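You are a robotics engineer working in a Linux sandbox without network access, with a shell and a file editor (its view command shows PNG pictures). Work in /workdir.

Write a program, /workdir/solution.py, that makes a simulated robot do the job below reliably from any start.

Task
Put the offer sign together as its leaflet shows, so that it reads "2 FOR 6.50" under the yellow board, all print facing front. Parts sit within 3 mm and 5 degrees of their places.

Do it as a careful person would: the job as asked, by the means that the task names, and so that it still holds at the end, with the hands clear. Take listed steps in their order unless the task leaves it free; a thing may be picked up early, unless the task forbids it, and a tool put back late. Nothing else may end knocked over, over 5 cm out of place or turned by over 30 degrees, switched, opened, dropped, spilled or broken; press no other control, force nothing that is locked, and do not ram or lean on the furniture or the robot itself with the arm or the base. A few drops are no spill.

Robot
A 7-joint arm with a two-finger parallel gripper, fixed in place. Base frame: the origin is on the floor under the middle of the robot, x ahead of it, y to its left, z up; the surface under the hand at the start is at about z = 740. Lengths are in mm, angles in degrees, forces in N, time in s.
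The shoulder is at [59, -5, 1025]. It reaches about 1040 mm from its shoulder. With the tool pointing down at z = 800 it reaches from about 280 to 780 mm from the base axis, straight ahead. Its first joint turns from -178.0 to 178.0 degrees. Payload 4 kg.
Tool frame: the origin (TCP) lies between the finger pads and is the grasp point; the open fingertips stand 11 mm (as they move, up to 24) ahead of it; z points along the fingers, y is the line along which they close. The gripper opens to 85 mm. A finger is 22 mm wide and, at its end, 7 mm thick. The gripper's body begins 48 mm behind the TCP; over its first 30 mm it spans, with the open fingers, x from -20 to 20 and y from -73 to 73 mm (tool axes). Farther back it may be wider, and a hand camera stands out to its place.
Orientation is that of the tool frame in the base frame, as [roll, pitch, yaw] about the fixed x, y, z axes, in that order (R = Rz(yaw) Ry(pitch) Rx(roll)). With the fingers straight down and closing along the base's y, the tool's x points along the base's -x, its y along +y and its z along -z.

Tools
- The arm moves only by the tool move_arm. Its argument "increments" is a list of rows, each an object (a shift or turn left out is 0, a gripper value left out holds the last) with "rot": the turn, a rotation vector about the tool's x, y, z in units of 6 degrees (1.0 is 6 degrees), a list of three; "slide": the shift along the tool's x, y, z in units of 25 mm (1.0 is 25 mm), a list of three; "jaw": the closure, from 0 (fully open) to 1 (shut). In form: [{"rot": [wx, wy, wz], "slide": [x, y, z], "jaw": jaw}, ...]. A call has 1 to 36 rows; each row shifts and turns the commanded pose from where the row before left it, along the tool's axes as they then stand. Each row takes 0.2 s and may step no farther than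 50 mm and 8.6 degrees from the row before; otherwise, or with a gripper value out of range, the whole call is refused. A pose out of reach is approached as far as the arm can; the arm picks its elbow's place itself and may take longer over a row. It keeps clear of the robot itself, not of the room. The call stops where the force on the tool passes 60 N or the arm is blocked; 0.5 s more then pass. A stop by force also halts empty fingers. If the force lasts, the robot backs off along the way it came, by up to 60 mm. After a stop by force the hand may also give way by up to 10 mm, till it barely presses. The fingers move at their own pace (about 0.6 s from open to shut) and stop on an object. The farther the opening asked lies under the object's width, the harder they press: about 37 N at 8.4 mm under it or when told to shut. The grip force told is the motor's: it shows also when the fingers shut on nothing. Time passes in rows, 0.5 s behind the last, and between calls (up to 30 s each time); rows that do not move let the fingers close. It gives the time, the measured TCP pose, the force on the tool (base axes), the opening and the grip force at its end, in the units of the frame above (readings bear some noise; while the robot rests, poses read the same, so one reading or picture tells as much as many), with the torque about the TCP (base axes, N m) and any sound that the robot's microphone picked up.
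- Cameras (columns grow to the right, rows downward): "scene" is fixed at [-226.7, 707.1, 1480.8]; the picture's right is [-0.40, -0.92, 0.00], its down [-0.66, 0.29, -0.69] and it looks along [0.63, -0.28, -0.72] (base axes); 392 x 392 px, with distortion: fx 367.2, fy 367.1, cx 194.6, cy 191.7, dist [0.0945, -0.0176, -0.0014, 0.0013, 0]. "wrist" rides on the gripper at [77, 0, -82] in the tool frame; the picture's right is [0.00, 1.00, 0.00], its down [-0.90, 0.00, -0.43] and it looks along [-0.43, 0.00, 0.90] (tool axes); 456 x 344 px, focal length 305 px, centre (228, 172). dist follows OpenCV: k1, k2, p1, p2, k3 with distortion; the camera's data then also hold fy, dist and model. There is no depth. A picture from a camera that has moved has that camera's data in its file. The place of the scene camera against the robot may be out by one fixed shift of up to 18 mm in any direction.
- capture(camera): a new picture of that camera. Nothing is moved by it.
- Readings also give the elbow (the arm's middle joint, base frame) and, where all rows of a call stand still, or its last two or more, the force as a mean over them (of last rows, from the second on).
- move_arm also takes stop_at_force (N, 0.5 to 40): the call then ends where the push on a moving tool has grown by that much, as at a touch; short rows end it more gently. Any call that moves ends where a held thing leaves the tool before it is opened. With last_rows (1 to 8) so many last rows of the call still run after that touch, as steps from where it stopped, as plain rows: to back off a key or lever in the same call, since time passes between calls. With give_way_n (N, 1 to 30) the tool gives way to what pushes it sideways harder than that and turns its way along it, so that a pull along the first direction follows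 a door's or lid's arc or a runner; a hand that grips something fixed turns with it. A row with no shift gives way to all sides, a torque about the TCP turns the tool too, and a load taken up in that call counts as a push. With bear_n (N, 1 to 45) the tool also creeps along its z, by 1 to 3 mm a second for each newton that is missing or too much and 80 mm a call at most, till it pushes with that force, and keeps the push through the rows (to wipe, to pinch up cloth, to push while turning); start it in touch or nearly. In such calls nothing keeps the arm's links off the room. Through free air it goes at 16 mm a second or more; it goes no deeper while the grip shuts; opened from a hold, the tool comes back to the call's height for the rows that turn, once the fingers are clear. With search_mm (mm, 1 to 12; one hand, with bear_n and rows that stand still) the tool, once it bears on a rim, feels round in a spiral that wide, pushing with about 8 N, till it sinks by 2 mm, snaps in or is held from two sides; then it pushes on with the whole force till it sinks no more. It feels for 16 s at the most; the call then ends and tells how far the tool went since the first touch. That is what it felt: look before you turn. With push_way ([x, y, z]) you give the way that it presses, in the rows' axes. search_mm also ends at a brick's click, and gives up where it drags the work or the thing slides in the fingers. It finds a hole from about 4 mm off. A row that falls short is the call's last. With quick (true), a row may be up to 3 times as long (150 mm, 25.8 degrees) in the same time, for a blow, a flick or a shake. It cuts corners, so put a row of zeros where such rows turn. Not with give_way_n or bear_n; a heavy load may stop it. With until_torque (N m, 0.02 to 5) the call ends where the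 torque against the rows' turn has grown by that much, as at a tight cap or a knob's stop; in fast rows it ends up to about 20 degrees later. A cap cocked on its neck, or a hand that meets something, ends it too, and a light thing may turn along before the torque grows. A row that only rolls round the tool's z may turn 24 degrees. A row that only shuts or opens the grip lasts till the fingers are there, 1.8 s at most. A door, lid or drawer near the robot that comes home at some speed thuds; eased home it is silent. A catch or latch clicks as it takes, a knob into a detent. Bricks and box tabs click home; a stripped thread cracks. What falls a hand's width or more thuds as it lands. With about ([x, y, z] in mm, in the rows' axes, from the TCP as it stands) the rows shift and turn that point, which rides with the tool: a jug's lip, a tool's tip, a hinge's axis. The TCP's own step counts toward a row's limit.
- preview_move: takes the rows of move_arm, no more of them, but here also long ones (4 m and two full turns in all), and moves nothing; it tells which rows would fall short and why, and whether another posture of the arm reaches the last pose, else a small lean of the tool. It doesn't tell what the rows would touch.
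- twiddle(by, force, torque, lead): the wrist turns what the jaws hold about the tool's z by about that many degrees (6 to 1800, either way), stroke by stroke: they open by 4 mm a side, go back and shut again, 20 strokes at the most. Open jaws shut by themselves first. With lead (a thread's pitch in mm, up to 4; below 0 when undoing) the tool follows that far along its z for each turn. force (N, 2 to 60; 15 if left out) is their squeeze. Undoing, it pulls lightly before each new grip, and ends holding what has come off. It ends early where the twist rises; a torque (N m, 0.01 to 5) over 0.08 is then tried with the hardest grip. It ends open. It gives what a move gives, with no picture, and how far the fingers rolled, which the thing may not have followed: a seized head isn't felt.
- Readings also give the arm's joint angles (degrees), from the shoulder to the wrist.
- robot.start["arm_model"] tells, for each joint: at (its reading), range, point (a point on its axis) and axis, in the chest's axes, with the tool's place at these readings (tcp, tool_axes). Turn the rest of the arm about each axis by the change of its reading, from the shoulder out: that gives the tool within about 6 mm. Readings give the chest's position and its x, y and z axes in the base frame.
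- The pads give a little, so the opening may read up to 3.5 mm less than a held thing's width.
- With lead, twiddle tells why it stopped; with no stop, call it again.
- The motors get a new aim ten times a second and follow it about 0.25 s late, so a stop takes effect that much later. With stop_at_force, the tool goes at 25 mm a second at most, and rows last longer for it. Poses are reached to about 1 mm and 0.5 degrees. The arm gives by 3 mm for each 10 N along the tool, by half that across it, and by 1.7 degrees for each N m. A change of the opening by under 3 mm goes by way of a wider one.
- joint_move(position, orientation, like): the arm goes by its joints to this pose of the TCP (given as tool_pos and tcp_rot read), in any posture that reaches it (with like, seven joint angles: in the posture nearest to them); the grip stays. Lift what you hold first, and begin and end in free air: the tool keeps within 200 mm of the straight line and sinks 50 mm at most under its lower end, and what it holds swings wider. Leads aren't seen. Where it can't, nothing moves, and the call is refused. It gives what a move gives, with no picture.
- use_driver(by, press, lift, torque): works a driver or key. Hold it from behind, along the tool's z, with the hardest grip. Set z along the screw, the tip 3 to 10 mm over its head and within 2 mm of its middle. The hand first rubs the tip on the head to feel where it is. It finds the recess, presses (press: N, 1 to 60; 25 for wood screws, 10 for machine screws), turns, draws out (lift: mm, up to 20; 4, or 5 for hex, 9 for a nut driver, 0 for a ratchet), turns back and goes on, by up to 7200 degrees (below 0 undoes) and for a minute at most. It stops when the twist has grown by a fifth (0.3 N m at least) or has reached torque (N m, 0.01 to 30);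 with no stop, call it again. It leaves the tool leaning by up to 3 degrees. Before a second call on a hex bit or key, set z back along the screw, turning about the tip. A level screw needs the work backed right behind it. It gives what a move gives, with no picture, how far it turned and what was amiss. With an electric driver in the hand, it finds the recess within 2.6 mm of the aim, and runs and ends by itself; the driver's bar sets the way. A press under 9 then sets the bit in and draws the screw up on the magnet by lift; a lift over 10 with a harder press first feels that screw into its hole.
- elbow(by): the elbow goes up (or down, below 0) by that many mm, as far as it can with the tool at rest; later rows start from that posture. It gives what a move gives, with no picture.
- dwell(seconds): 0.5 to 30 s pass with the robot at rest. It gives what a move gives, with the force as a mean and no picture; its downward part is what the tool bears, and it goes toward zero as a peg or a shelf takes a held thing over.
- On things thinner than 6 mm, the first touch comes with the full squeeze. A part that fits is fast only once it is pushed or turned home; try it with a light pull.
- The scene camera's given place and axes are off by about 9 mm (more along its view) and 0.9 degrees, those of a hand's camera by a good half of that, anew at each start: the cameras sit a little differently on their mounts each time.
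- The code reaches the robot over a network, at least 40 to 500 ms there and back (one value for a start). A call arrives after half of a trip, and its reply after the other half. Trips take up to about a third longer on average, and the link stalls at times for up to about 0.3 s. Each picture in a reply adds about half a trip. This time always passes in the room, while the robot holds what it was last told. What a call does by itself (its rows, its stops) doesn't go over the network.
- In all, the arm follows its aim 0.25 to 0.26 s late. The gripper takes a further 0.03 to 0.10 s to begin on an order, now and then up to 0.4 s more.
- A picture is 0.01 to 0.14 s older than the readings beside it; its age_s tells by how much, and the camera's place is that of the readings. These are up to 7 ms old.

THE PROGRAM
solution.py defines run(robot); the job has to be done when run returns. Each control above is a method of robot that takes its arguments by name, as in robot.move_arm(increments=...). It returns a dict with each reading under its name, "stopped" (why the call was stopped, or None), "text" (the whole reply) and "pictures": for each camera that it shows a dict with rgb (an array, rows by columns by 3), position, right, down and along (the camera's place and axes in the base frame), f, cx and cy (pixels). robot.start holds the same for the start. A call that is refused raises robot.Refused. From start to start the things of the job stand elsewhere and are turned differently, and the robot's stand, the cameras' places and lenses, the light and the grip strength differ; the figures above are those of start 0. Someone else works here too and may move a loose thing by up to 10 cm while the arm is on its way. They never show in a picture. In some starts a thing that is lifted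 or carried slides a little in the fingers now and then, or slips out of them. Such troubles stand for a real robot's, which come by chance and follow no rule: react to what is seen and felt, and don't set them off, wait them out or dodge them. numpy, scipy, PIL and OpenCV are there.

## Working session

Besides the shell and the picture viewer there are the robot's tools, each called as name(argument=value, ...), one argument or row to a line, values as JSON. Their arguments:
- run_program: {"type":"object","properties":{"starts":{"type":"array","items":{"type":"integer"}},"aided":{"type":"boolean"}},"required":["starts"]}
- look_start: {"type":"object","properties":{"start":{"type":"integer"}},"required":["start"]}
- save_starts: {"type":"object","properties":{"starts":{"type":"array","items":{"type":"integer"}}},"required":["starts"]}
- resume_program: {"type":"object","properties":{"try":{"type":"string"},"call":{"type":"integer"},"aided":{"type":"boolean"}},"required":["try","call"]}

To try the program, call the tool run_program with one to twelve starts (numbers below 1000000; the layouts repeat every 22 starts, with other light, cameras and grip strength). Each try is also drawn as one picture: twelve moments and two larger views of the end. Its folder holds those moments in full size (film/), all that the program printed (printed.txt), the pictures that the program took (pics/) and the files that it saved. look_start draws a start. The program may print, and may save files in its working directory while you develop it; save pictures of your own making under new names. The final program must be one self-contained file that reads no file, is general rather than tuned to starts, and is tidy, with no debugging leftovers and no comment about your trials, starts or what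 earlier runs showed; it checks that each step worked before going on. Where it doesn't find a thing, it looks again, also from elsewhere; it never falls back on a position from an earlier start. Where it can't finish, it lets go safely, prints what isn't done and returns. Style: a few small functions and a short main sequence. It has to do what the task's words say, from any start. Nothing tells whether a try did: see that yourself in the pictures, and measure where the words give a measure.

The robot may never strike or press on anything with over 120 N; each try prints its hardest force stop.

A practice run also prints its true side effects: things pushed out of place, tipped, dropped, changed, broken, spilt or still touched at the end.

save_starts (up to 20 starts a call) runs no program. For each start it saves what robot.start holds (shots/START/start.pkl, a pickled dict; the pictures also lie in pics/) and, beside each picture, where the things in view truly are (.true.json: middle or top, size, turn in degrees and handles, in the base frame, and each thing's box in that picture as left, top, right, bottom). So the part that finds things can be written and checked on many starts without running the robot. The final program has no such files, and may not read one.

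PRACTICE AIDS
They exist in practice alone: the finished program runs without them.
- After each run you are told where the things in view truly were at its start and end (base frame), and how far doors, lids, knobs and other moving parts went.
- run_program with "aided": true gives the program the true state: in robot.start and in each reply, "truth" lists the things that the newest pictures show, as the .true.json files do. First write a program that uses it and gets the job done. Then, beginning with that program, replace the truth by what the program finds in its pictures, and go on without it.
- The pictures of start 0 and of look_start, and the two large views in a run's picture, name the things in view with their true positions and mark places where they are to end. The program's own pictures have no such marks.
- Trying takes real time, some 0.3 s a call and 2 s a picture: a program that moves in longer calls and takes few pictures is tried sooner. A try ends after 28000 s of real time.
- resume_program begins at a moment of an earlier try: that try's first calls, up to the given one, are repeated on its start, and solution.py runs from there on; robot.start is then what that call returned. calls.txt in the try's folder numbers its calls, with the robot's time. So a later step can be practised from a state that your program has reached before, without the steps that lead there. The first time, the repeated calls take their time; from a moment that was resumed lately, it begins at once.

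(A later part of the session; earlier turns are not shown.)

run_program(
  starts=[500,501,502,503,504,505,506,507,508,509,510,511],
)

```text
start 500: the program ran to its end; ended at 1135 s after 439 calls; force stops 0; side effects: none; picture: runs/035_start500/film.png
truly, at the start (base frame, mm): sign foot middle [260.0, -507.0, 771.0], turned -139.0 degrees; figure two block middle [69.0, -536.0, 765.0], turned 44.0 degrees; word block middle [22.0, -634.0, 765.0], turned 145.0 degrees; figure six block middle [-103.0, -667.0, 765.0], turned -117.0 degrees; figure five block middle [480.0, -462.0, 765.0], turned 129.0 degrees; figure zero block middle [552.0, -415.0, 765.0], turned 102.0 degrees; end piece middle [156.0, -488.0, 765.0], turned 112.0 degrees; grooved post middle [193.0, -718.0, 798.0], turned 107.0 degrees; grooved post middle [144.0, -734.0, 798.0], turned 107.0 degrees; offer board middle [345.0, -593.0, 785.0], turned -120.0 degrees; figure eight block middle [218.0, -370.0, 765.0], turned -140.0 degrees; figure three block middle [69.0, -695.0, 765.0], turned -130.0 degrees; post holder middle [168.0, -726.0, 755.0], turned -163.0 degrees; pen carton middle [-113.0, -771.0, 749.0], turned -46.0 degrees; card holder middle [344.0, -593.0, 751.0], turned -120.0 degrees
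truly, at the end (base frame, mm): sign foot middle [260.0, -507.0, 771.0], turned -139.0 degrees; figure two block middle [326.0, -449.0, 777.0], turned -138.0 degrees; word block middle [291.0, -480.0, 777.0], turned -138.0 degrees; figure six block middle [252.0, -514.0, 777.0], turned -139.0 degrees; figure five block middle [223.0, -540.0, 777.0], turned -139.0 degrees; figure zero block middle [197.0, -563.0, 777.0], turned -138.0 degrees; end piece middle [173.0, -584.0, 777.0], turned -139.0 degrees; grooved post middle [170.0, -587.0, 824.0], turned 42.0 degrees; grooved post middle [349.0, -428.0, 824.0], turned -139.0 degrees; offer board middle [260.0, -507.0, 853.0], turned -138.0 degrees; card holder middle [346.0, -594.0, 751.0], turned -120.0 degrees; sign leaflet middle [482.0, -713.0, 873.0], turned -136.0 degrees; figure eight block middle [218.0, -370.0, 765.0], turned -140.0 degrees; post holder middle [169.0, -726.0, 755.0], turned -162.0 degrees
truly, parts that move: brown mailer left inner wall turns from 90 (shut) to 0 (open) degrees: 0 at the start, 0 to 0 on the way, 0 at the end; brown mailer left front ear turns from 90 (shut) to 0 (open) degrees: -0 at the start, -0 to -0 on the way, -0 at the end; brown mailer left outer wall turns from 90 (shut) to 0 (open) degrees: -0 at the start, -0 to -0 on the way, -0 at the end; brown mailer left wall top turns from 90 (shut) to 0 (open) degrees: 0 at the start, 0 to 0 on the way, 0 at the end
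Setback: the arm stopped on its way (stopped in row 1: the held thing left the tool; the commanded pose is now the measured one).
Setback: the arm stopped on its way (stopped in row 10: the held thing left the tool; the commanded pose is now the measured one).

start 501: the program ran to its end; ended at 938 s after 340 calls; force stops 0; side effects: none; picture: runs/035_start501/film.png
truly, at the start (base frame, mm): sign foot middle [332.0, 463.0, 771.0], turned -41.0 degrees; figure two block middle [211.0, 435.0, 765.0], turned 82.0 degrees; word block middle [9.0, 541.0, 765.0], turned -125.0 degrees; figure six block middle [327.0, 263.0, 765.0], turned 48.0 degrees; figure five block middle [173.0, 678.0, 765.0], turned 16.0 degrees; figure zero block middle [95.0, 604.0, 765.0], turned -61.0 degrees; end piece middle [263.0, 738.0, 765.0], turned -2.0 degrees; grooved post middle [507.0, 469.0, 798.0], turned -154.0 degrees; grooved post middle [530.0, 423.0, 798.0], turned -154.0 degrees; offer board middle [371.0, 616.0, 785.0], turned -46.0 degrees; figure eight block middle [122.0, 465.0, 765.0], turned -50.0 degrees
truly, at the end (base frame, mm): sign foot middle [332.0, 463.0, 771.0], turned -41.0 degrees; figure two block middle [266.0, 522.0, 777.0], turned -41.0 degrees; word block middle [300.0, 491.0, 777.0], turned -41.0 degrees; figure six block middle [339.0, 458.0, 777.0], turned -42.0 degrees; figure five block middle [368.0, 432.0, 777.0], turned -41.0 degrees; figure zero block middle [394.0, 409.0, 777.0], turned -42.0 degrees; end piece middle [418.0, 388.0, 777.0], turned -42.0 degrees; grooved post middle [421.0, 385.0, 824.0], turned 138.0 degrees; grooved post middle [243.0, 542.0, 824.0], turned -41.0 degrees; offer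 board middle [332.0, 464.0, 853.0], turned -42.0 degrees; card holder middle [371.0, 616.0, 751.0], turned -47.0 degrees; post holder middle [519.0, 446.0, 755.0], turned -65.0 degrees; sign leaflet middle [627.0, 655.0, 873.0], turned -45.0 degrees; figure three block middle [447.0, 316.0, 765.0], turned -40.0 degrees
truly, parts that move: brown mailer left inner wall turns from 90 (shut) to 0 (open) degrees: 0 at the start, 0 to 0 on the way, 0 at the end; brown mailer left wall top turns from 90 (shut) to 0 (open) degrees: 0 at the start, 0 to 0 on the way, 0 at the end; brown mailer left back ear turns from 90 (shut) to 0 (open) degrees: 0 at the start, 0 to 0 on the way, 0 at the end; brown mailer left outer wall turns from 90 (shut) to 0 (open) degrees: -0 at the start, -0 to -0 on the way, -0 at the end

start 502: the program ran to its end; ended at 890 s after 326 calls; force stops 0; side effects: none; picture: runs/035_start502/film.png
truly, at the start (base frame, mm): sign foot middle [298.0, 526.0, 771.0], turned -46.0 degrees; figure two block middle [348.0, 331.0, 765.0], turned 12.0 degrees; word block middle [190.0, 358.0, 765.0], turned -111.0 degrees; figure six block middle [235.0, 427.0, 765.0], turned 139.0 degrees; figure five block middle [-2.0, 569.0, 765.0], turned -125.0 degrees; figure zero block middle [330.0, 740.0, 765.0], turned -148.0 degrees; end piece middle [210.0, 699.0, 765.0], turned 5.0 degrees; grooved post middle [532.0, 480.0, 798.0], turned -159.0 degrees; grooved post middle [551.0, 432.0, 798.0], turned -159.0 degrees; offer board middle [372.0, 584.0, 785.0], turned -45.0 degrees; figure eight block middle [122.0, 465.0, 765.0], turned -50.0 degrees
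truly, at the end (base frame, mm): sign foot middle [298.0, 526.0, 771.0], turned -46.0 degrees; figure two block middle [238.0, 590.0, 777.0], turned -46.0 degrees; word block middle [269.0, 557.0, 777.0], turned -46.0 degrees; figure six block middle [305.0, 520.0, 777.0], turned -47.0 degrees; figure five block middle [331.0, 491.0, 777.0], turned -47.0 degrees; figure zero block middle [355.0, 467.0, 777.0], turned -46.0 degrees; end piece middle [376.0, 444.0, 777.0], turned -46.0 degrees; grooved post middle [380.0, 441.0, 824.0], turned 134.0 degrees; grooved post middle [216.0, 612.0, 824.0], turned -46.0 degrees; offer board middle [298.0, 526.0, 853.0], turned -46.0 degrees; card holder middle [372.0, 584.0, 751.0], turned -45.0 degrees; sign leaflet middle [521.0, 757.0, 873.0], turned -43.0 degrees; figure eight block middle [122.0, 465.0, 765.0], turned -50.0 degrees
truly, parts that move: brown mailer left inner wall turns from 90 (shut) to 0 (open) degrees: 0 at the start, 0 to 0 on the way, 0 at the end; brown mailer left wall top turns from 90 (shut) to 0 (open) degrees: 0 at the start, 0 to 0 on the way, 0 at the end; brown mailer left back ear turns from 90 (shut) to 0 (open) degrees: 0 at the start, 0 to 0 on the way, 0 at the end; brown mailer left outer wall turns from 90 (shut) to 0 (open) degrees: -0 at the start, -0 to -0 on the way, -0 at the end

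start 503: the program ran to its end; ended at 1235 s after 473 calls; force stops 0; side effects: none; picture: runs/035_start503/film.png
truly, at the start (base frame, mm): sign foot middle [353.0, 455.0, 771.0], turned -46.0 degrees; figure two block middle [261.0, 294.0, 765.0], turned -52.0 degrees; word block middle [396.0, 191.0, 765.0], turned -40.0 degrees; figure six block middle [316.0, 340.0, 765.0], turned -171.0 degrees; figure five block middle [163.0, 514.0, 765.0], turned 82.0 degrees; figure zero block middle [101.0, 564.0, 765.0], turned -54.0 degrees; end piece middle [235.0, 712.0, 765.0], turned -129.0 degrees; grooved post middle [556.0, 365.0, 798.0], turned -100.0 degrees; grooved post middle [607.0, 356.0, 798.0], turned -100.0 degrees; offer board middle [421.0, 526.0, 785.0], turned -42.0 degrees; figure three block middle [483.0, 281.0, 765.0], turned -40.0 degrees; post holder middle [582.0, 361.0, 755.0], turned -10.0 degrees; pen carton middle [559.0, 99.0, 749.0], turned 44.0 degrees; card holder middle [420.0, 525.0, 751.0], turned -42.0 degrees; index tab carton middle [672.0, 205.0, 749.0], turned 49.0 degrees; figure eight block middle [158.0, 430.0, 765.0], turned -50.0 degrees
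truly, at the end (base frame, mm): sign foot middle [353.0, 455.0, 771.0], turned -46.0 degrees; figure two block middle [292.0, 519.0, 777.0], turned -46.0 degrees; word block middle [324.0, 486.0, 777.0], turned -46.0 degrees; figure six block middle [360.0, 449.0, 777.0], turned -45.0 degrees; figure five block middle [387.0, 420.0, 777.0], turned -46.0 degrees; figure zero block middle [411.0, 396.0, 777.0], turned -46.0 degrees; end piece middle [433.0, 373.0, 777.0], turned -46.0 degrees; grooved post middle [436.0, 370.0, 824.0], turned 134.0 degrees; grooved post middle [271.0, 541.0, 824.0], turned -46.0 degrees; offer board middle [353.0, 456.0, 853.0], turned -46.0 degrees; sign leaflet middle [562.0, 630.0, 873.0], turned -41.0 degrees; card holder middle [420.0, 525.0, 751.0], turned -42.0 degrees; figure eight block middle [158.0, 430.0, 765.0], turned -50.0 degrees
truly, parts that move: brown mailer left front ear turns from 90 (shut) to 0 (open) degrees: -0 at the start, -0 to -0 on the way, -0 at the end; brown mailer left outer wall turns from 90 (shut) to 0 (open) degrees: -0 at the start, -0 to -0 on the way, -0 at the end; brown mailer front wall turns from 90 (shut) to 0 (open) degrees: 0 at the start, 0 to 0 on the way, 0 at the end; brown mailer left wall top turns from 90 (shut) to 0 (open) degrees: 0 at the start, 0 to 0 on the way, 0 at the end; brown mailer left inner wall turns from 90 (shut) to 0 (open) degrees: 0 at the start, 0 to 0 on the way, 0 at the end; brown mailer left back ear turns from 90 (shut) to 0 (open) degrees: 0 at the start, 0 to 0 on the way, 0 at the end
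Setback: the arm stopped on its way (stopped in row 10: the held thing left the tool; the commanded pose is now the measured one).
Setback: the arm stopped on its way (stopped in row 12: the held thing left the tool; the commanded pose is now the measured one).
Setback: the arm stopped on its way (stopped in row 5: the held thing left the tool; the commanded pose is now the measured one).

start 504: the program ran to its end; ended at 933 s after 341 calls; force stops 0; side effects: none; picture: runs/035_start504/film.png
truly, at the start (base frame, mm): sign foot middle [280.0, 463.0, 771.0], turned -44.0 degrees; figure two block middle [174.0, 308.0, 765.0], turned 161.0 degrees; word block middle [383.0, 113.0, 765.0], turned -10.0 degrees; figure six block middle [590.0, 425.0, 765.0], turned 118.0 degrees; figure five block middle [61.0, 504.0, 765.0], turned -135.0 degrees; figure zero block middle [126.0, 656.0, 765.0], turned 27.0 degrees; end piece middle [261.0, 366.0, 765.0], turned -166.0 degrees; grooved post middle [462.0, 313.0, 798.0], turned -107.0 degrees; grooved post middle [512.0, 298.0, 798.0], turned -107.0 degrees; offer board middle [390.0, 488.0, 785.0], turned -52.0 degrees; figure three block middle [447.0, 245.0, 765.0], turned -40.0 degrees; post holder middle [487.0, 306.0, 755.0], turned -17.0 degrees; pen carton middle [523.0, 64.0, 749.0], turned 44.0 degrees; card holder middle [389.0, 488.0, 751.0], turned -52.0 degrees; index tab carton middle [636.0, 170.0, 749.0], turned 49.0 degrees; figure eight block middle [122.0, 394.0, 765.0], turned -50.0 degrees
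truly, at the end (base frame, mm): sign foot middle [280.0, 463.0, 771.0], turned -44.0 degrees; figure two block middle [217.0, 524.0, 777.0], turned -44.0 degrees; word block middle [250.0, 492.0, 777.0], turned -44.0 degrees; figure six block middle [287.0, 457.0, 777.0], turned -44.0 degrees; figure five block middle [315.0, 429.0, 777.0], turned -44.0 degrees; figure zero block middle [339.0, 406.0, 777.0], turned -44.0 degrees; end piece middle [362.0, 384.0, 777.0], turned -44.0 degrees; grooved post middle [196.0, 546.0, 824.0], turned -44.0 degrees; grooved post middle [365.0, 381.0, 824.0], turned 136.0 degrees; offer board middle [281.0, 463.0, 853.0], turned -44.0 degrees; sign leaflet middle [442.0, 690.0, 873.0], turned -51.0 degrees; card holder middle [391.0, 489.0, 751.0], turned -52.0 degrees
truly, parts that move: brown mailer left wall top turns from 90 (shut) to 0 (open) degrees: 0 at the start, 0 to 0 on the way, 0 at the end; brown mailer left outer wall turns from 90 (shut) to 0 (open) degrees: -0 at the start, -0 to -0 on the way, -0 at the end; brown mailer left inner wall turns from 90 (shut) to 0 (open) degrees: 0 at the start, 0 to 0 on the way, 0 at the end; brown mailer left back ear turns from 90 (shut) to 0 (open) degrees: 0 at the start, 0 to 0 on the way, 0 at the end; brown mailer left front ear turns from 90 (shut) to 0 (open) degrees: -0 at the start, -0 to -0 on the way, -0 at the end

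start 505: the program ran to its end; ended at 1123 s after 420 calls; force stops 0; side effects: none; picture: runs/035_start505/film.png
truly, at the start (base frame, mm): sign foot middle [336.0, 561.0, 771.0], turned -42.0 degrees; figure two block middle [272.0, 402.0, 765.0], turned -123.0 degrees; word block middle [60.0, 603.0, 765.0], turned -102.0 degrees; figure six block middle [241.0, 482.0, 765.0], turned 123.0 degrees; figure five block middle [239.0, 765.0, 765.0], turned 132.0 degrees; figure zero block middle [95.0, 678.0, 765.0], turned -180.0 degrees; end piece middle [150.0, 598.0, 765.0], turned 115.0 degrees; grooved post middle [487.0, 426.0, 798.0], turned -128.0 degrees; grooved post middle [528.0, 394.0, 798.0], turned -128.0 degrees; offer board middle [410.0, 643.0, 785.0], turned -48.0 degrees; figure eight block middle [158.0, 500.0, 765.0], turned -50.0 degrees; figure three block middle [483.0, 352.0, 765.0], turned -40.0 degrees; post holder middle [507.0, 410.0, 755.0], turned -38.0 degrees; card holder middle [409.0, 642.0, 751.0], turned -48.0 degrees; pen carton middle [559.0, 170.0, 749.0], turned 44.0 degrees
truly, at the end (base frame, mm): sign foot middle [300.0, 631.0, 771.0], turned -43.0 degrees; figure two block middle [236.0, 690.0, 777.0], turned -43.0 degrees; word block middle [270.0, 658.0, 777.0], turned -43.0 degrees; figure six block middle [308.0, 623.0, 777.0], turned -43.0 degrees; figure five block middle [337.0, 597.0, 777.0], turned -42.0 degrees; figure zero block middle [363.0, 573.0, 777.0], turned -43.0 degrees; end piece middle [386.0, 552.0, 778.0], turned -43.0 degrees; grooved post middle [212.0, 712.0, 825.0], turned -43.0 degrees; grooved post middle [391.0, 547.0, 825.0], turned 137.0 degrees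; offer board middle [301.0, 630.0, 852.0], turned -43.0 degrees; card holder middle [411.0, 644.0, 751.0], turned -49.0 degrees; figure eight block middle [158.0, 500.0, 765.0], turned -50.0 degrees; post holder middle [507.0, 413.0, 755.0], turned -38.0 degrees
truly, parts that move: brown mailer left inner wall turns from 90 (shut) to 0 (open) degrees: 0 at the start, 0 to 0 on the way, 0 at the end; brown mailer left wall top turns from 90 (shut) to 0 (open) degrees: 0 at the start, 0 to 0 on the way, 0 at the end; brown mailer left outer wall turns from 90 (shut) to 0 (open) degrees: -0 at the start, -0 to -0 on the way, -0 at the end; brown mailer left front ear turns from 90 (shut) to 0 (open) degrees: -0 at the start, -0 to -0 on the way, -0 at the end; brown mailer left back ear turns from 90 (shut) to 0 (open) degrees: 0 at the start, 0 to 0 on the way, 0 at the end; brown mailer left lid wing turns from 90 (shut) to 0 (open) degrees: 0 at the start, 0 to 0 on the way, 0 at the end
Setback: the foot is not where it was.

start 506: the program ran to its end; ended at 962 s after 357 calls; force stops 0; side effects: none; picture: runs/035_start506/film.png
truly, at the start (base frame, mm): sign foot middle [332.0, 477.0, 771.0], turned -47.0 degrees; figure two block middle [219.0, 327.0, 765.0], turned -30.0 degrees; word block middle [214.0, 633.0, 765.0], turned 27.0 degrees; figure six block middle [576.0, 226.0, 765.0], turned -29.0 degrees; figure five block middle [445.0, 593.0, 765.0], turned 152.0 degrees; figure zero block middle [317.0, 328.0, 765.0], turned -178.0 degrees; end piece middle [99.0, 563.0, 765.0], turned -49.0 degrees; grooved post middle [556.0, 491.0, 798.0], turned -136.0 degrees; grooved post middle [592.0, 454.0, 798.0],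 turned -136.0 degrees; offer board middle [432.0, 512.0, 785.0], turned -44.0 degrees; figure eight block middle [158.0, 430.0, 765.0], turned -50.0 degrees; figure three block middle [483.0, 281.0, 765.0], turned -40.0 degrees; card holder middle [432.0, 511.0, 751.0], turned -44.0 degrees; post holder middle [574.0, 473.0, 755.0], turned -46.0 degrees
truly, at the end (base frame, mm): sign foot middle [332.0, 477.0, 771.0], turned -47.0 degrees; figure two block middle [272.0, 542.0, 777.0], turned -47.0 degrees; word block middle [304.0, 508.0, 777.0], turned -47.0 degrees; figure six block middle [338.0, 470.0, 777.0], turned -47.0 degrees; figure five block middle [364.0, 441.0, 777.0], turned -47.0 degrees; figure zero block middle [387.0, 416.0, 777.0], turned -47.0 degrees; end piece middle [408.0, 393.0, 777.0], turned -47.0 degrees; grooved post middle [251.0, 564.0, 824.0], turned -47.0 degrees; grooved post middle [412.0, 390.0, 824.0], turned 133.0 degrees; offer board middle [332.0, 476.0, 853.0], turned -47.0 degrees; card holder middle [432.0, 512.0, 751.0], turned -44.0 degrees; sign leaflet middle [530.0, 745.0, 873.0], turned -48.0 degrees; figure eight block middle [158.0, 430.0, 765.0], turned -50.0 degrees
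truly, parts that move: brown mailer left inner wall turns from 90 (shut) to 0 (open) degrees: 0 at the start, 0 to 0 on the way, 0 at the end; brown mailer left outer wall turns from 90 (shut) to 0 (open) degrees: -0 at the start, -0 to -0 on the way, -0 at the end; brown mailer left back ear turns from 90 (shut) to 0 (open) degrees: 0 at the start, 0 to 0 on the way, 0 at the end; brown mailer left front ear turns from 90 (shut) to 0 (open) degrees: -0 at the start, -0 to -0 on the way, -0 at the end; brown mailer left wall top turns from 90 (shut) to 0 (open) degrees: 0 at the start, 0 to 0 on the way, 0 at the end
Setback: the arm stopped on its way (stopped in row 5: the held thing left the tool; the commanded pose is now the measured one).

start 507: the program ran to its end; ended at 931 s after 359 calls; force stops 0; side effects: none; picture: runs/035_start507/film.png
truly, at the start (base frame, mm): sign foot middle [279.0, 497.0, 771.0], turned -30.0 degrees; figure two block middle [456.0, 389.0, 765.0], turned 61.0 degrees; word block middle [248.0, 285.0, 765.0], turned 150.0 degrees; figure six block middle [604.0, 385.0, 765.0], turned 32.0 degrees; figure five block middle [219.0, 404.0, 765.0], turned -42.0 degrees; figure zero block middle [45.0, 484.0, 765.0], turned 92.0 degrees; end piece middle [37.0, 679.0, 765.0], turned -172.0 degrees; grooved post middle [497.0, 466.0, 798.0], turned -137.0 degrees; grooved post middle [532.0, 428.0, 798.0], turned -137.0 degrees; offer board middle [374.0, 630.0, 785.0], turned -41.0 degrees; figure three block middle [447.0, 316.0, 765.0], turned -40.0 degrees; pen carton middle [523.0, 134.0, 749.0], turned 44.0 degrees; post holder middle [514.0, 447.0, 755.0], turned -47.0 degrees; index tab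 carton middle [636.0, 240.0, 749.0], turned 49.0 degrees; brown mailer left inner wall middle [618.0, 82.0, 741.0], turned to 0.0 degrees (shut 90.0, open 0.0); figure eight block middle [122.0, 465.0, 765.0], turned -50.0 degrees
truly, at the end (base frame, mm): sign foot middle [279.0, 497.0, 771.0], turned -30.0 degrees; figure two block middle [203.0, 542.0, 777.0], turned -30.0 degrees; word block middle [243.0, 519.0, 777.0], turned -30.0 degrees; figure six block middle [287.0, 493.0, 777.0], turned -30.0 degrees; figure five block middle [320.0, 473.0, 777.0], turned -30.0 degrees; figure zero block middle [350.0, 456.0, 777.0], turned -30.0 degrees; end piece middle [377.0, 440.0, 777.0], turned -30.0 degrees; grooved post middle [381.0, 438.0, 824.0], turned 150.0 degrees; grooved post middle [176.0, 557.0, 824.0], turned -31.0 degrees; offer board middle [279.0, 497.0, 853.0], turned -30.0 degrees; card holder middle [375.0, 631.0, 751.0], turned -41.0 degrees; figure eight block middle [122.0, 465.0, 765.0], turned -50.0 degrees
truly, parts that move: brown mailer left inner wall turns from 90 (shut) to 0 (open) degrees: 0 at the start, 0 to 0 on the way, 0 at the end; brown mailer left wall top turns from 90 (shut) to 0 (open) degrees: 0 at the start, 0 to 0 on the way, 0 at the end; brown mailer left outer wall turns from 90 (shut) to 0 (open) degrees: -0 at the start, -0 to -0 on the way, -0 at the end; brown mailer left back ear turns from 90 (shut) to 0 (open) degrees: 0 at the start, 0 to 0 on the way, 0 at the end; brown mailer left front ear turns from 90 (shut) to 0 (open) degrees: -0 at the start, -0 to -0 on the way, -0 at the end; brown mailer left lid wing turns from 90 (shut) to 0 (open) degrees: 0 at the start, 0 to 0 on the way, 0 at the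 end

start 508: the program ran to its end; ended at 944 s after 365 calls; force stops 0; side effects: none; picture: runs/035_start508/film.png
truly, at the start (base frame, mm): sign foot middle [249.0, 487.0, 771.0], turned 119.0 degrees; figure two block middle [386.0, 269.0, 765.0], turned 19.0 degrees; word block middle [134.0, 645.0, 765.0], turned 171.0 degrees; figure six block middle [578.0, 360.0, 765.0], turned 79.0 degrees; figure five block middle [78.0, 585.0, 765.0], turned 94.0 degrees; figure zero block middle [-15.0, 565.0, 765.0], turned 130.0 degrees; end piece middle [153.0, 720.0, 765.0], turned -10.0 degrees; grooved post middle [478.0, 454.0, 798.0], turned -150.0 degrees; grooved post middle [504.0, 409.0, 798.0], turned -150.0 degrees; offer board middle [348.0, 610.0, 785.0], turned -39.0 degrees; figure three block middle [447.0, 316.0, 765.0], turned -40.0 degrees; pen carton middle [523.0, 134.0, 749.0], turned 44.0 degrees; index tab carton middle [636.0, 240.0, 749.0], turned 49.0 degrees; post holder middle [491.0, 431.0, 755.0], turned -60.0 degrees; brown mailer left inner wall middle [618.0, 82.0, 741.0], turned to 0.0 degrees (shut 90.0, open 0.0); brown mailer left wall top middle [642.0, 59.0, 741.0], turned to 0.0 degrees (shut 90.0, open 0.0)
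truly, at the end (base frame, mm): sign foot middle [249.0, 487.0, 771.0], turned 119.0 degrees; figure two block middle [292.0, 411.0, 777.0], turned 119.0 degrees; word block middle [269.0, 451.0, 777.0], turned 119.0 degrees; figure six block middle [244.0, 496.0, 777.0], turned 120.0 degrees; figure five block middle [225.0, 531.0, 777.0], turned 120.0 degrees; figure zero block middle [208.0, 561.0, 777.0], turned 119.0 degrees; end piece middle [193.0, 588.0, 777.0], turned 119.0 degrees; grooved post middle [307.0, 383.0, 824.0], turned 119.0 degrees; grooved post middle [191.0, 592.0, 824.0], turned -61.0 degrees; offer board middle [249.0, 487.0, 853.0], turned 119.0 degrees; card holder middle [348.0, 610.0, 751.0], turned -39.0 degrees; sign leaflet middle [511.0, 680.0, 873.0], turned -46.0 degrees; figure eight block middle [122.0, 465.0, 765.0], turned -50.0 degrees
truly, parts that move: brown mailer left inner wall turns from 90 (shut) to 0 (open) degrees: 0 at the start, 0 to 0 on the way, 0 at the end; brown mailer left wall top turns from 90 (shut) to 0 (open) degrees: 0 at the start, 0 to 0 on the way, 0 at the end; brown mailer left outer wall turns from 90 (shut) to 0 (open) degrees: -0 at the start, -0 to -0 on the way, -0 at the end; brown mailer left back ear turns from 90 (shut) to 0 (open) degrees: 0 at the start, 0 to 0 on the way, 0 at the end; brown mailer left lid wing turns from 90 (shut) to 0 (open) degrees: 0 at the start, 0 to 0 on the way, 0 at the end

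start 509: the program ran to its end; ended at 929 s after 331 calls; force stops 0; side effects: none; picture: runs/035_start509/film.png
truly, at the start (base frame, mm): sign foot middle [425.0, 430.0, 771.0], turned -47.0 degrees; figure two block middle [192.0, 613.0, 765.0], turned -27.0 degrees; word block middle [275.0, 682.0, 765.0], turned -108.0 degrees; figure six block middle [463.0, 262.0, 765.0], turned -119.0 degrees; figure five block middle [276.0, 552.0, 765.0], turned -135.0 degrees; figure zero block middle [202.0, 534.0, 765.0], turned 67.0 degrees; end piece middle [393.0, 654.0, 765.0], turned -136.0 degrees; grooved post middle [649.0, 400.0, 798.0], turned -133.0 degrees; grooved post middle [687.0, 364.0, 798.0], turned -133.0 degrees; offer board middle [491.0, 530.0, 785.0], turned -66.0 degrees; figure eight block middle [264.0, 465.0, 765.0], turned -50.0 degrees
truly, at the end (base frame, mm): sign foot middle [425.0, 430.0, 771.0], turned -47.0 degrees; figure two block middle [364.0, 495.0, 777.0], turned -47.0 degrees; word block middle [396.0, 461.0, 777.0], turned -47.0 degrees; figure six block middle [431.0, 424.0, 777.0], turned -47.0 degrees; figure five block middle [457.0, 395.0, 777.0], turned -47.0 degrees; figure zero block middle [481.0, 370.0, 777.0], turned -47.0 degrees; end piece middle [503.0, 347.0, 777.0], turned -47.0 degrees; grooved post middle [343.0, 517.0, 824.0], turned -47.0 degrees; grooved post middle [506.0, 344.0, 824.0], turned 133.0 degrees; offer board middle [425.0, 430.0, 853.0], turned -47.0 degrees; card holder middle [492.0, 530.0, 751.0], turned -66.0 degrees; figure eight block middle [264.0, 465.0, 765.0], turned -50.0 degrees; figure three block middle [589.0, 316.0, 765.0], turned -40.0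 degrees
truly, parts that move: brown mailer left inner wall turns from 90 (shut) to 0 (open) degrees: 0 at the start, 0 to 0 on the way, 0 at the end; brown mailer left wall top turns from 90 (shut) to 0 (open) degrees: 0 at the start, 0 to 0 on the way, 0 at the end; brown mailer left outer wall turns from 90 (shut) to 0 (open) degrees: -0 at the start, -0 to -0 on the way, -0 at the end; brown mailer left front ear turns from 90 (shut) to 0 (open) degrees: -0 at the start, -0 to -0 on the way, -0 at the end

start 510: the program ran to its end; ended at 950 s after 334 calls; force stops 0; side effects: none; picture: runs/035_start510/film.png
truly, at the start (base frame, mm): sign foot middle [310.0, 491.0, 771.0], turned -59.0 degrees; figure two block middle [252.0, 347.0, 765.0], turned -96.0 degrees; word block middle [209.0, 424.0, 765.0], turned -125.0 degrees; figure six block middle [625.0, 497.0, 765.0], turned -46.0 degrees; figure five block middle [132.0, 615.0, 765.0], turned 126.0 degrees; figure zero block middle [197.0, 806.0, 765.0], turned 159.0 degrees; end piece middle [178.0, 704.0, 765.0], turned 109.0 degrees; grooved post middle [533.0, 401.0, 798.0], turned -104.0 degrees; grooved post middle [583.0, 389.0, 798.0], turned -104.0 degrees; offer board middle [404.0, 600.0, 785.0], turned -54.0 degrees; figure eight block middle [158.0, 500.0, 765.0], turned -50.0 degrees; figure three block middle [483.0, 352.0, 765.0], turned -40.0 degrees; card holder middle [403.0, 599.0, 751.0], turned -54.0 degrees; post holder middle [558.0, 395.0, 755.0], turned -14.0 degrees
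truly, at the end (base frame, mm): sign foot middle [310.0, 491.0, 771.0], turned -59.0 degrees; figure two block middle [264.0, 566.0, 777.0], turned -59.0 degrees; word block middle [288.0, 527.0, 777.0], turned -59.0 degrees; figure six block middle [314.0, 483.0, 777.0], turned -59.0 degrees; figure five block middle [335.0, 450.0, 777.0], turned -58.0 degrees; figure zero block middle [353.0, 420.0, 777.0], turned -59.0 degrees; end piece middle [369.0, 393.0, 777.0], turned -59.0 degrees; grooved post middle [247.0, 592.0, 824.0], turned -59.0 degrees; grooved post middle [372.0, 390.0, 824.0], turned 121.0 degrees; offer board middle [309.0, 491.0, 853.0], turned -58.0 degrees; card holder middle [406.0, 601.0, 751.0], turned -54.0 degrees; figure eight block middle [158.0, 500.0, 765.0], turned -50.0 degrees; figure three block middle [483.0, 352.0, 765.0], turned -40.0 degrees
truly, parts that move: brown mailer left front ear turns from 90 (shut) to 0 (open) degrees: -0 at the start, -0 to -0 on the way, -0 at the end; brown mailer left outer wall turns from 90 (shut) to 0 (open) degrees: -0 at the start, -0 to -0 on the way, -0 at the end; brown mailer left wall top turns from 90 (shut) to 0 (open) degrees: 0 at the start, 0 to 0 on the way, 0 at the end; brown mailer left inner wall turns from 90 (shut) to 0 (open) degrees: 0 at the start, 0 to 0 on the way, 0 at the end; brown mailer front wall turns from 90 (shut) to 0 (open) degrees: 0 at the start, 0 to 0 on the way, 0 at the end; brown mailer left back ear turns from 90 (shut) to 0 (open) degrees: 0 at the start, 0 to 0 on the way, 0 at the end

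start 511: the program ran to its end; ended at 872 s after 358 calls; force stops 0; side effects: none; picture: runs/035_start511/film.png
truly, at the start (base frame, mm): sign foot middle [234.0, 532.0, 771.0], turned -29.0 degrees; figure two block middle [402.0, 420.0, 765.0], turned -77.0 degrees; word block middle [518.0, 294.0, 765.0], turned -131.0 degrees; figure six block middle [479.0, 204.0, 765.0], turned 119.0 degrees; figure five block middle [246.0, 355.0, 765.0], turned 58.0 degrees; figure zero block middle [239.0, 727.0, 765.0], turned -150.0 degrees; end piece middle [180.0, 433.0, 765.0], turned -81.0 degrees; grooved post middle [496.0, 458.0, 798.0], turned -117.0 degrees; grooved post middle [543.0, 435.0, 798.0], turned -117.0 degrees; offer board middle [375.0, 572.0, 785.0], turned -41.0 degrees; figure three block middle [447.0, 316.0, 765.0], turned -40.0 degrees; pen carton middle [523.0, 134.0, 749.0], turned 44.0 degrees; index tab carton middle [636.0, 240.0, 749.0], turned 49.0 degrees; post holder middle [520.0, 447.0, 755.0], turned -27.0 degrees; brown mailer left inner wall middle [618.0, 82.0, 741.0], turned to 0.0 degrees (shut 90.0, open 0.0); brown mailer left wall top middle [642.0, 59.0, 741.0], turned to 0.0 degrees (shut 90.0, open 0.0)
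truly, at the end (base frame, mm): sign foot middle [234.0, 532.0, 771.0], turned -29.0 degrees; figure two block middle [156.0, 575.0, 777.0], turned -29.0 degrees; word block middle [197.0, 553.0, 777.0], turned -29.0 degrees; figure six block middle [242.0, 528.0, 777.0], turned -28.0 degrees; figure five block middle [276.0, 509.0, 777.0], turned -29.0 degrees; figure zero block middle [306.0, 493.0, 777.0], turned -29.0 degrees; end piece middle [334.0, 477.0, 777.0], turned -29.0 degrees; grooved post middle [338.0, 475.0, 824.0], turned 151.0 degrees; grooved post middle [130.0, 589.0, 824.0], turned -29.0 degrees; offer board middle [234.0, 532.0, 853.0], turned -29.0 degrees; figure eight block middle [122.0, 465.0, 765.0], turned -50.0 degrees; card holder middle [375.0, 571.0, 751.0], turned -41.0 degrees; sign leaflet middle [482.0, 764.0, 873.0], turned -33.0 degrees
truly, parts that move: brown mailer left inner wall turns from 90 (shut) to 0 (open) degrees: 0 at the start, 0 to 0 on the way, 0 at the end; brown mailer left wall top turns from 90 (shut) to 0 (open) degrees: 0 at the start, 0 to 0 on the way, 0 at the end; brown mailer front wall turns from 90 (shut) to 0 (open) degrees: 0 at the start, 0 to 0 on the way, 0 at the end; brown mailer left front ear turns from 90 (shut) to 0 (open) degrees: -0 at the start, -0 to -0 on the way, -0 at the end; brown mailer left outer wall turns from 90 (shut) to 0 (open) degrees: -0 at the start, -0 to -0 on the way, -0 at the end; brown mailer right front ear turns from 90 (shut) to 0 (open) degrees: -0 at the start, -0 to -0 on the way, -0 at the end; brown mailer left back ear turns from 90 (shut) to 0 (open) degrees: 0 at the start, 0 to 0 on the way, 0 at the end
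```

```bash
cd /workdir && cat dev/measure.py && python3 dev/measure.py <<'EOF'
500: 260 -507 -139 326 -449 -138 291 -480 -138 252 -514 -139 223 -540 -139 197 -563 -138 173 -584 -139 170 -587 42 349 -428 -139 260 -507 -138
501: 332 463 -41 266 522 -41 300 491 -41 339 458 -42 368 432 -41 394 409 -42 418 388 -42 421 385 138 243 542 -41 332 464 -42
502: 298 526 -46 238 590 -46 269 557 -46 305 520 -47 331 491 -47 355 467 -46 376 444 -46 380 441 134 216 612 -46 298 526 -46
503: 353 455 -46 292 519 -46 324 486 -46 360 449 -45 387 420 -46 411 396 -46 433 373 -46 436 370 134 271 541 -46 353 456 -46
504: 280 463 -44 217 524 -44 250 492 -44 287 457 -44 315 429 -44 339 406 -44 362 384 -44 196 546 -44 365 381 136 281 463 -44
505: 300 631 -43 236 690 -43 270 658 -43 308 623 -43 337 597 -42 363 573 -43 386 552 -43 212 712 -43 391 547 137 301 630 -43
506: 332 477 -47 272 542 -47 304 508 -47 338 470 -47 364 441 -47 387 416 -47 408 393 -47 251 564 -47 412 390 133 332 476 -47
507: 279 497 -30 203 542 -30 243 519 -30 287 493 -30 320 473 -30 350 456 -30 377 440 -30 381 438 150 176 557 -31 279 497 -30
508: 249 487 119 292 411 119 269 451 119 244 496 120 225 531 120 208 561 119 193 588 119 307 383 119 191 592 -61 249 487 119
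509: 425 430 -47 364 495 -47 396 461 -47 431 424 -47 457 395 -47 481 370 -47 503 347 -47 343 517 -47 506 344 133 425 430 -47
510: 310 491 -59 264 566 -59 288 527 -59 314 483 -59 335 450 -58 353 420 -59 369 393 -59 247 592 -59 372 390 121 309 491 -58
511: 234 532 -29 156 575 -29 197 553 -29 242 528 -28 276 509 -29 306 493 -29 334 477 -29 338 475 151 130 589 -29 234 532 -29
EOF
ls runs/035_start505 runs/035_start505/film; cat runs/035_start505/printed.txt
```

```text
import numpy as np, sys
X=[-88.2,-41.9,9.4,48.7,83.0,114.3,-118.9,118.9,0]
def check(name,s):
    v=np.array(s.split(),float).reshape(-1,3); f=v[0]; p=v[1:].copy()
    c,sn=np.cos(np.radians(f[2])),np.sin(np.radians(f[2]))
    if (p[6,:2]-f[:2])@[c,sn]>0: p[[6,7]]=p[[7,6]]
    p[7,2]+=180
    d=np.linalg.norm(p[:,:2]-f[:2]-np.outer(X,[c,sn]),axis=1); a=abs((p[:,2]-f[2]+180)%360-180)
    print(name,'worst mm %.1f'%d.max(),'worst deg %.0f'%a.max(),d.round(1))
for l in sys.stdin:
    if l.strip(): check(*l.split(':'))
500 worst mm 2.1 worst deg 1 [0.6 0.8 1.2 1.1 1.6 2.1 1.2 2.  0. ]
501 worst mm 1.3 worst deg 1 [1.3 0.6 1.2 1.2 0.8 0.3 1.2 0.7 1. ]
502 worst mm 1.4 worst deg 1 [1.4 0.9 0.9 0.8 1.  1.4 0.8 0.8 0. ]
503 worst mm 1.0 worst deg 1 [0.6 0.9 0.9 0.2 0.8 0.6 0.8 0.7 1. ]
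504 worst mm 1.6 worst deg 0 [0.5 0.2 0.6 0.2 1.  0.5 1.6 0.8 1. ]
505 worst mm 5.0 worst deg 1 [1.3 1.7 1.9 1.6 2.7 2.6 1.  5.  1.4]
506 worst mm 2.0 worst deg 0 [0.5 0.7 0.4 1.3 1.6 2.  0.1 1.1 1. ]
507 worst mm 1.2 worst deg 1 [1.  1.1 0.7 1.2 1.  1.  0.6 1.1 0. ]
508 worst mm 1.6 worst deg 1 [1.2 0.7 0.9 1.5 1.6 1.2 0.4 1.1 0. ]
509 worst mm 1.4 worst deg 0 [1.  0.6 1.  1.4 0.9 0.6 0.9 1.  0. ]
510 worst mm 2.0 worst deg 1 [0.8 0.4 0.8 0.7 0.3 0.1 2.  1.2 1. ]
511 worst mm 1.4 worst deg 1 [0.9 0.8 0.6 0.9 1.4 0.4 0.6 0.6 0. ]
runs/035_start505:
calls.txt
film
film.png
pics
printed.txt
solution.py

runs/035_start505/film:
00_0s.png
01_25s.png
02_79s.png
03_156s.png
04_199s.png
05_271s.png
06_340s.png
07_428s.png
08_539s.png
09_745s.png
10_939s.png
11_1123s.png
Setback: the foot is not where it was.
```

View /workdir/runs/035_start505/film.png

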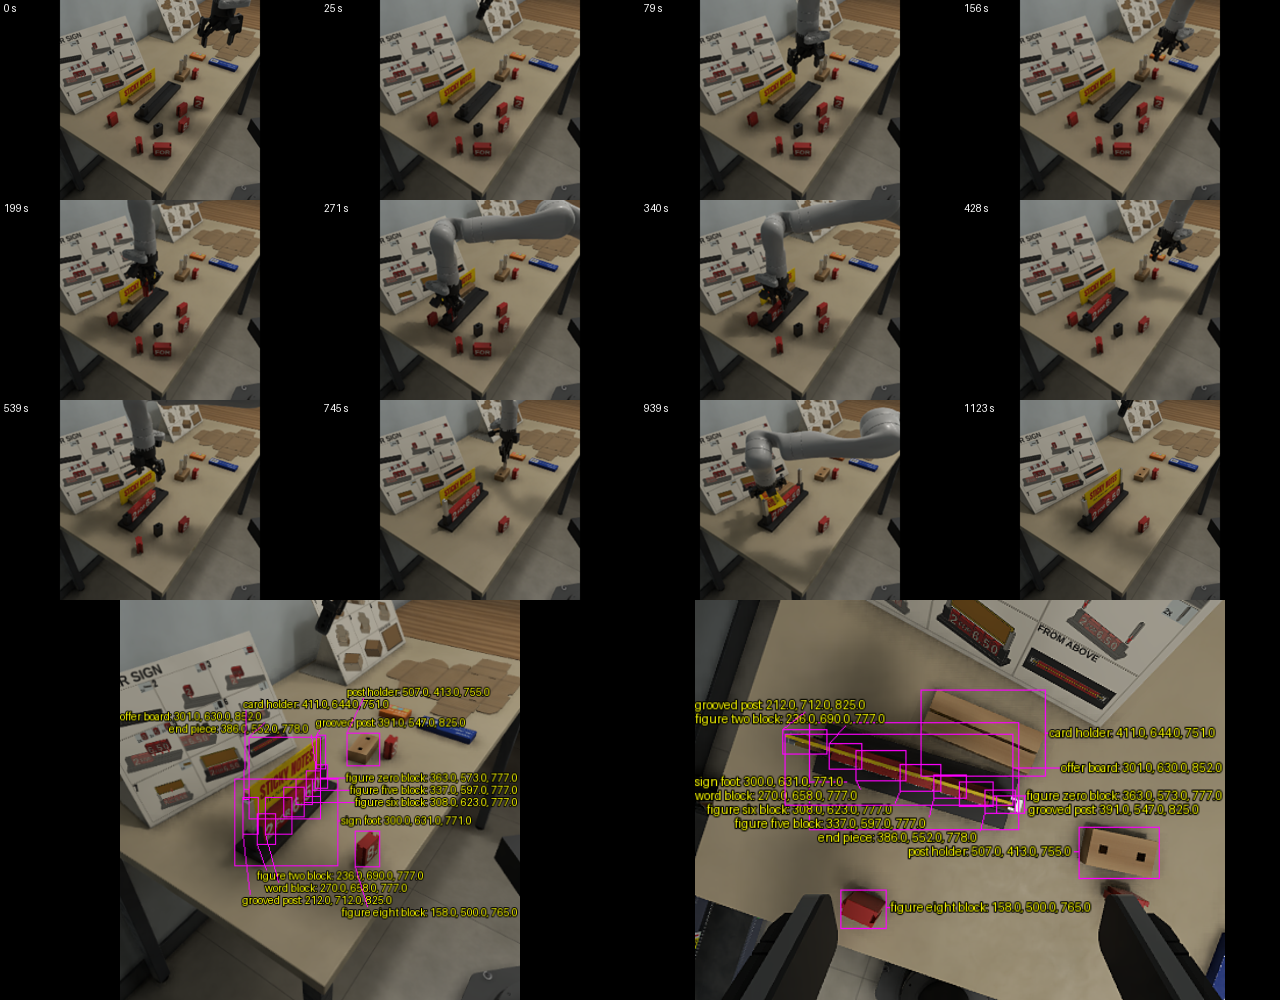

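View /workdir/runs/035_start503/film.png

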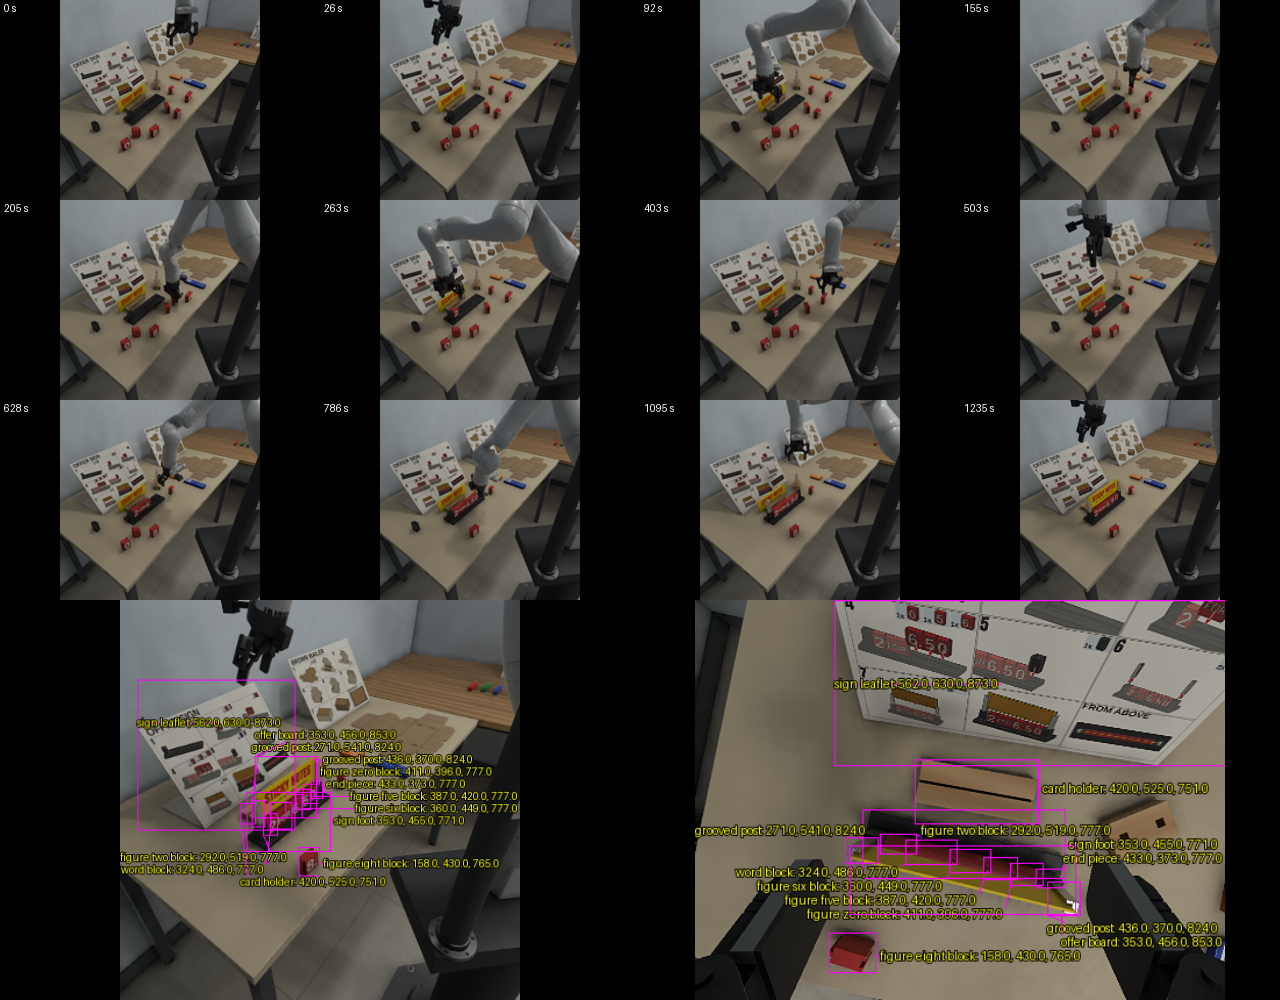

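```bash
cd /workdir && ls runs/035_start505/pics | grep png | tail -32; tail -130 runs/035_start505/calls.txt | cut -c1-200
```

```text
328_wrist.png
334_wrist.png
345_wrist.png
350_wrist.png
354_wrist.png
358_wrist.png
363_wrist.png
377_wrist.png
380_wrist.png
384_wrist.png
387_wrist.png
389_wrist.png
392_wrist.png
394_wrist.png
396_wrist.png
400_wrist.png
405_wrist.png
411_wrist.png
413_wrist.png
415_wrist.png
417_wrist.png
422_wrist.png
427_wrist.png
432_wrist.png
435_wrist.png
437_wrist.png
439_wrist.png
443_wrist.png
448_wrist.png
458_wrist.png
463_wrist.png
465_wrist.png
291 746.7 s move_arm
292 749.5 s move_arm
293 754.5 s move_arm
294 754.6 s capture
295 756.2 s move_arm
296 758.4 s move_arm
297 762.4 s move_arm
298 764.2 s move_arm
299 767.6 s move_arm
300 769.0 s move_arm
301 771.4 s move_arm
302 779.2 s move_arm
303 780.6 s move_arm
304 782.2 s move_arm
305 782.3 s capture
306 783.9 s elbow
307 791.8 s move_arm
308 793.2 s move_arm
309 793.3 s capture
310 796.0 s elbow
311 804.0 s move_arm
312 805.1 s move_arm
313 805.2 s capture
314 808.6 s move_arm
315 810.3 s elbow
316 814.3 s move_arm
317 814.4 s capture
318 817.9 s move_arm
319 819.5 s move_arm
320 822.2 s move_arm
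321 826.3 s move_arm
322 826.4 s capture
323 829.5 s move_arm
324 831.7 s move_arm
325 837.1 s move_arm
326 840.1 s move_arm
327 842.3 s move_arm
328 849.7 s move_arm
329 857.6 s move_arm
330 861.0 s move_arm
331 862.8 s move_arm
332 865.2 s move_arm
333 869.0 s move_arm
334 870.6 s move_arm
335 870.7 s capture
336 878.5 s move_arm
337 879.5 s move_arm
338 879.6 s capture
339 888.4 s move_arm
340 889.4 s move_arm
341 889.5 s capture
342 897.3 s move_arm
343 898.3 s move_arm
344 898.4 s capture
345 902.2 s move_arm
346 902.2 s capture
347 903.4 s elbow
348 907.4 s move_arm
349 907.5 s capture
350 910.7 s move_arm
351 910.8 s capture
352 914.9 s move_arm
353 914.9 s capture
354 931.4 s move_arm
355 938.6 s move_arm
356 938.7 s capture
357 942.2 s move_arm
358 943.6 s move_arm
359 946.3 s move_arm
360 952.4 s move_arm
361 952.4 s capture
362 956.0 s move_arm
363 957.3 s move_arm
364 959.7 s move_arm
365 961.5 s elbow
366 965.3 s move_arm
367 965.4 s capture
368 969.6 s move_arm
369 969.7 s capture
370 972.9 s move_arm
371 973.0 s capture
372 977.2 s move_arm
373 977.4 s capture
374 994.1 s move_arm
375 995.9 s elbow
376 998.7 s move_arm
377 998.8 s capture
378 1002.3 s move_arm
379 1003.7 s move_arm
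380 1006.5 s move_arm
381 1011.1 s move_arm
382 1011.1 s capture
383 1013.8 s move_arm
384 1015.1 s move_arm
385 1017.6 s move_arm
386 1023.0 s move_arm
387 1023.1 s capture
388 1024.9 s elbow
389 1029.2 s move_arm
390 1029.3 s capture
391 1032.5 s move_arm
392 1032.7 s capture
393 1037.0 s move_arm
394 1037.0 s capture
395 1049.3 s move_arm
396 1056.1 s move_arm
397 1056.2 s capture
398 1059.6 s move_arm
399 1061.0 s move_arm
400 1063.8 s move_arm
401 1069.8 s move_arm
402 1069.9 s capture
403 1073.0 s move_arm
404 1075.2 s move_arm
405 1080.6 s move_arm
406 1083.6 s move_arm
407 1087.5 s move_arm
408 1089.3 s move_arm
409 1091.7 s move_arm
410 1095.7 s move_arm
411 1097.3 s move_arm
412 1097.4 s capture
413 1098.6 s elbow
414 1106.4 s move_arm
415 1107.4 s move_arm
416 1107.5 s capture
417 1115.9 s move_arm
418 1116.0 s capture
419 1117.9 s elbow
420 1123.1 s move_arm
```

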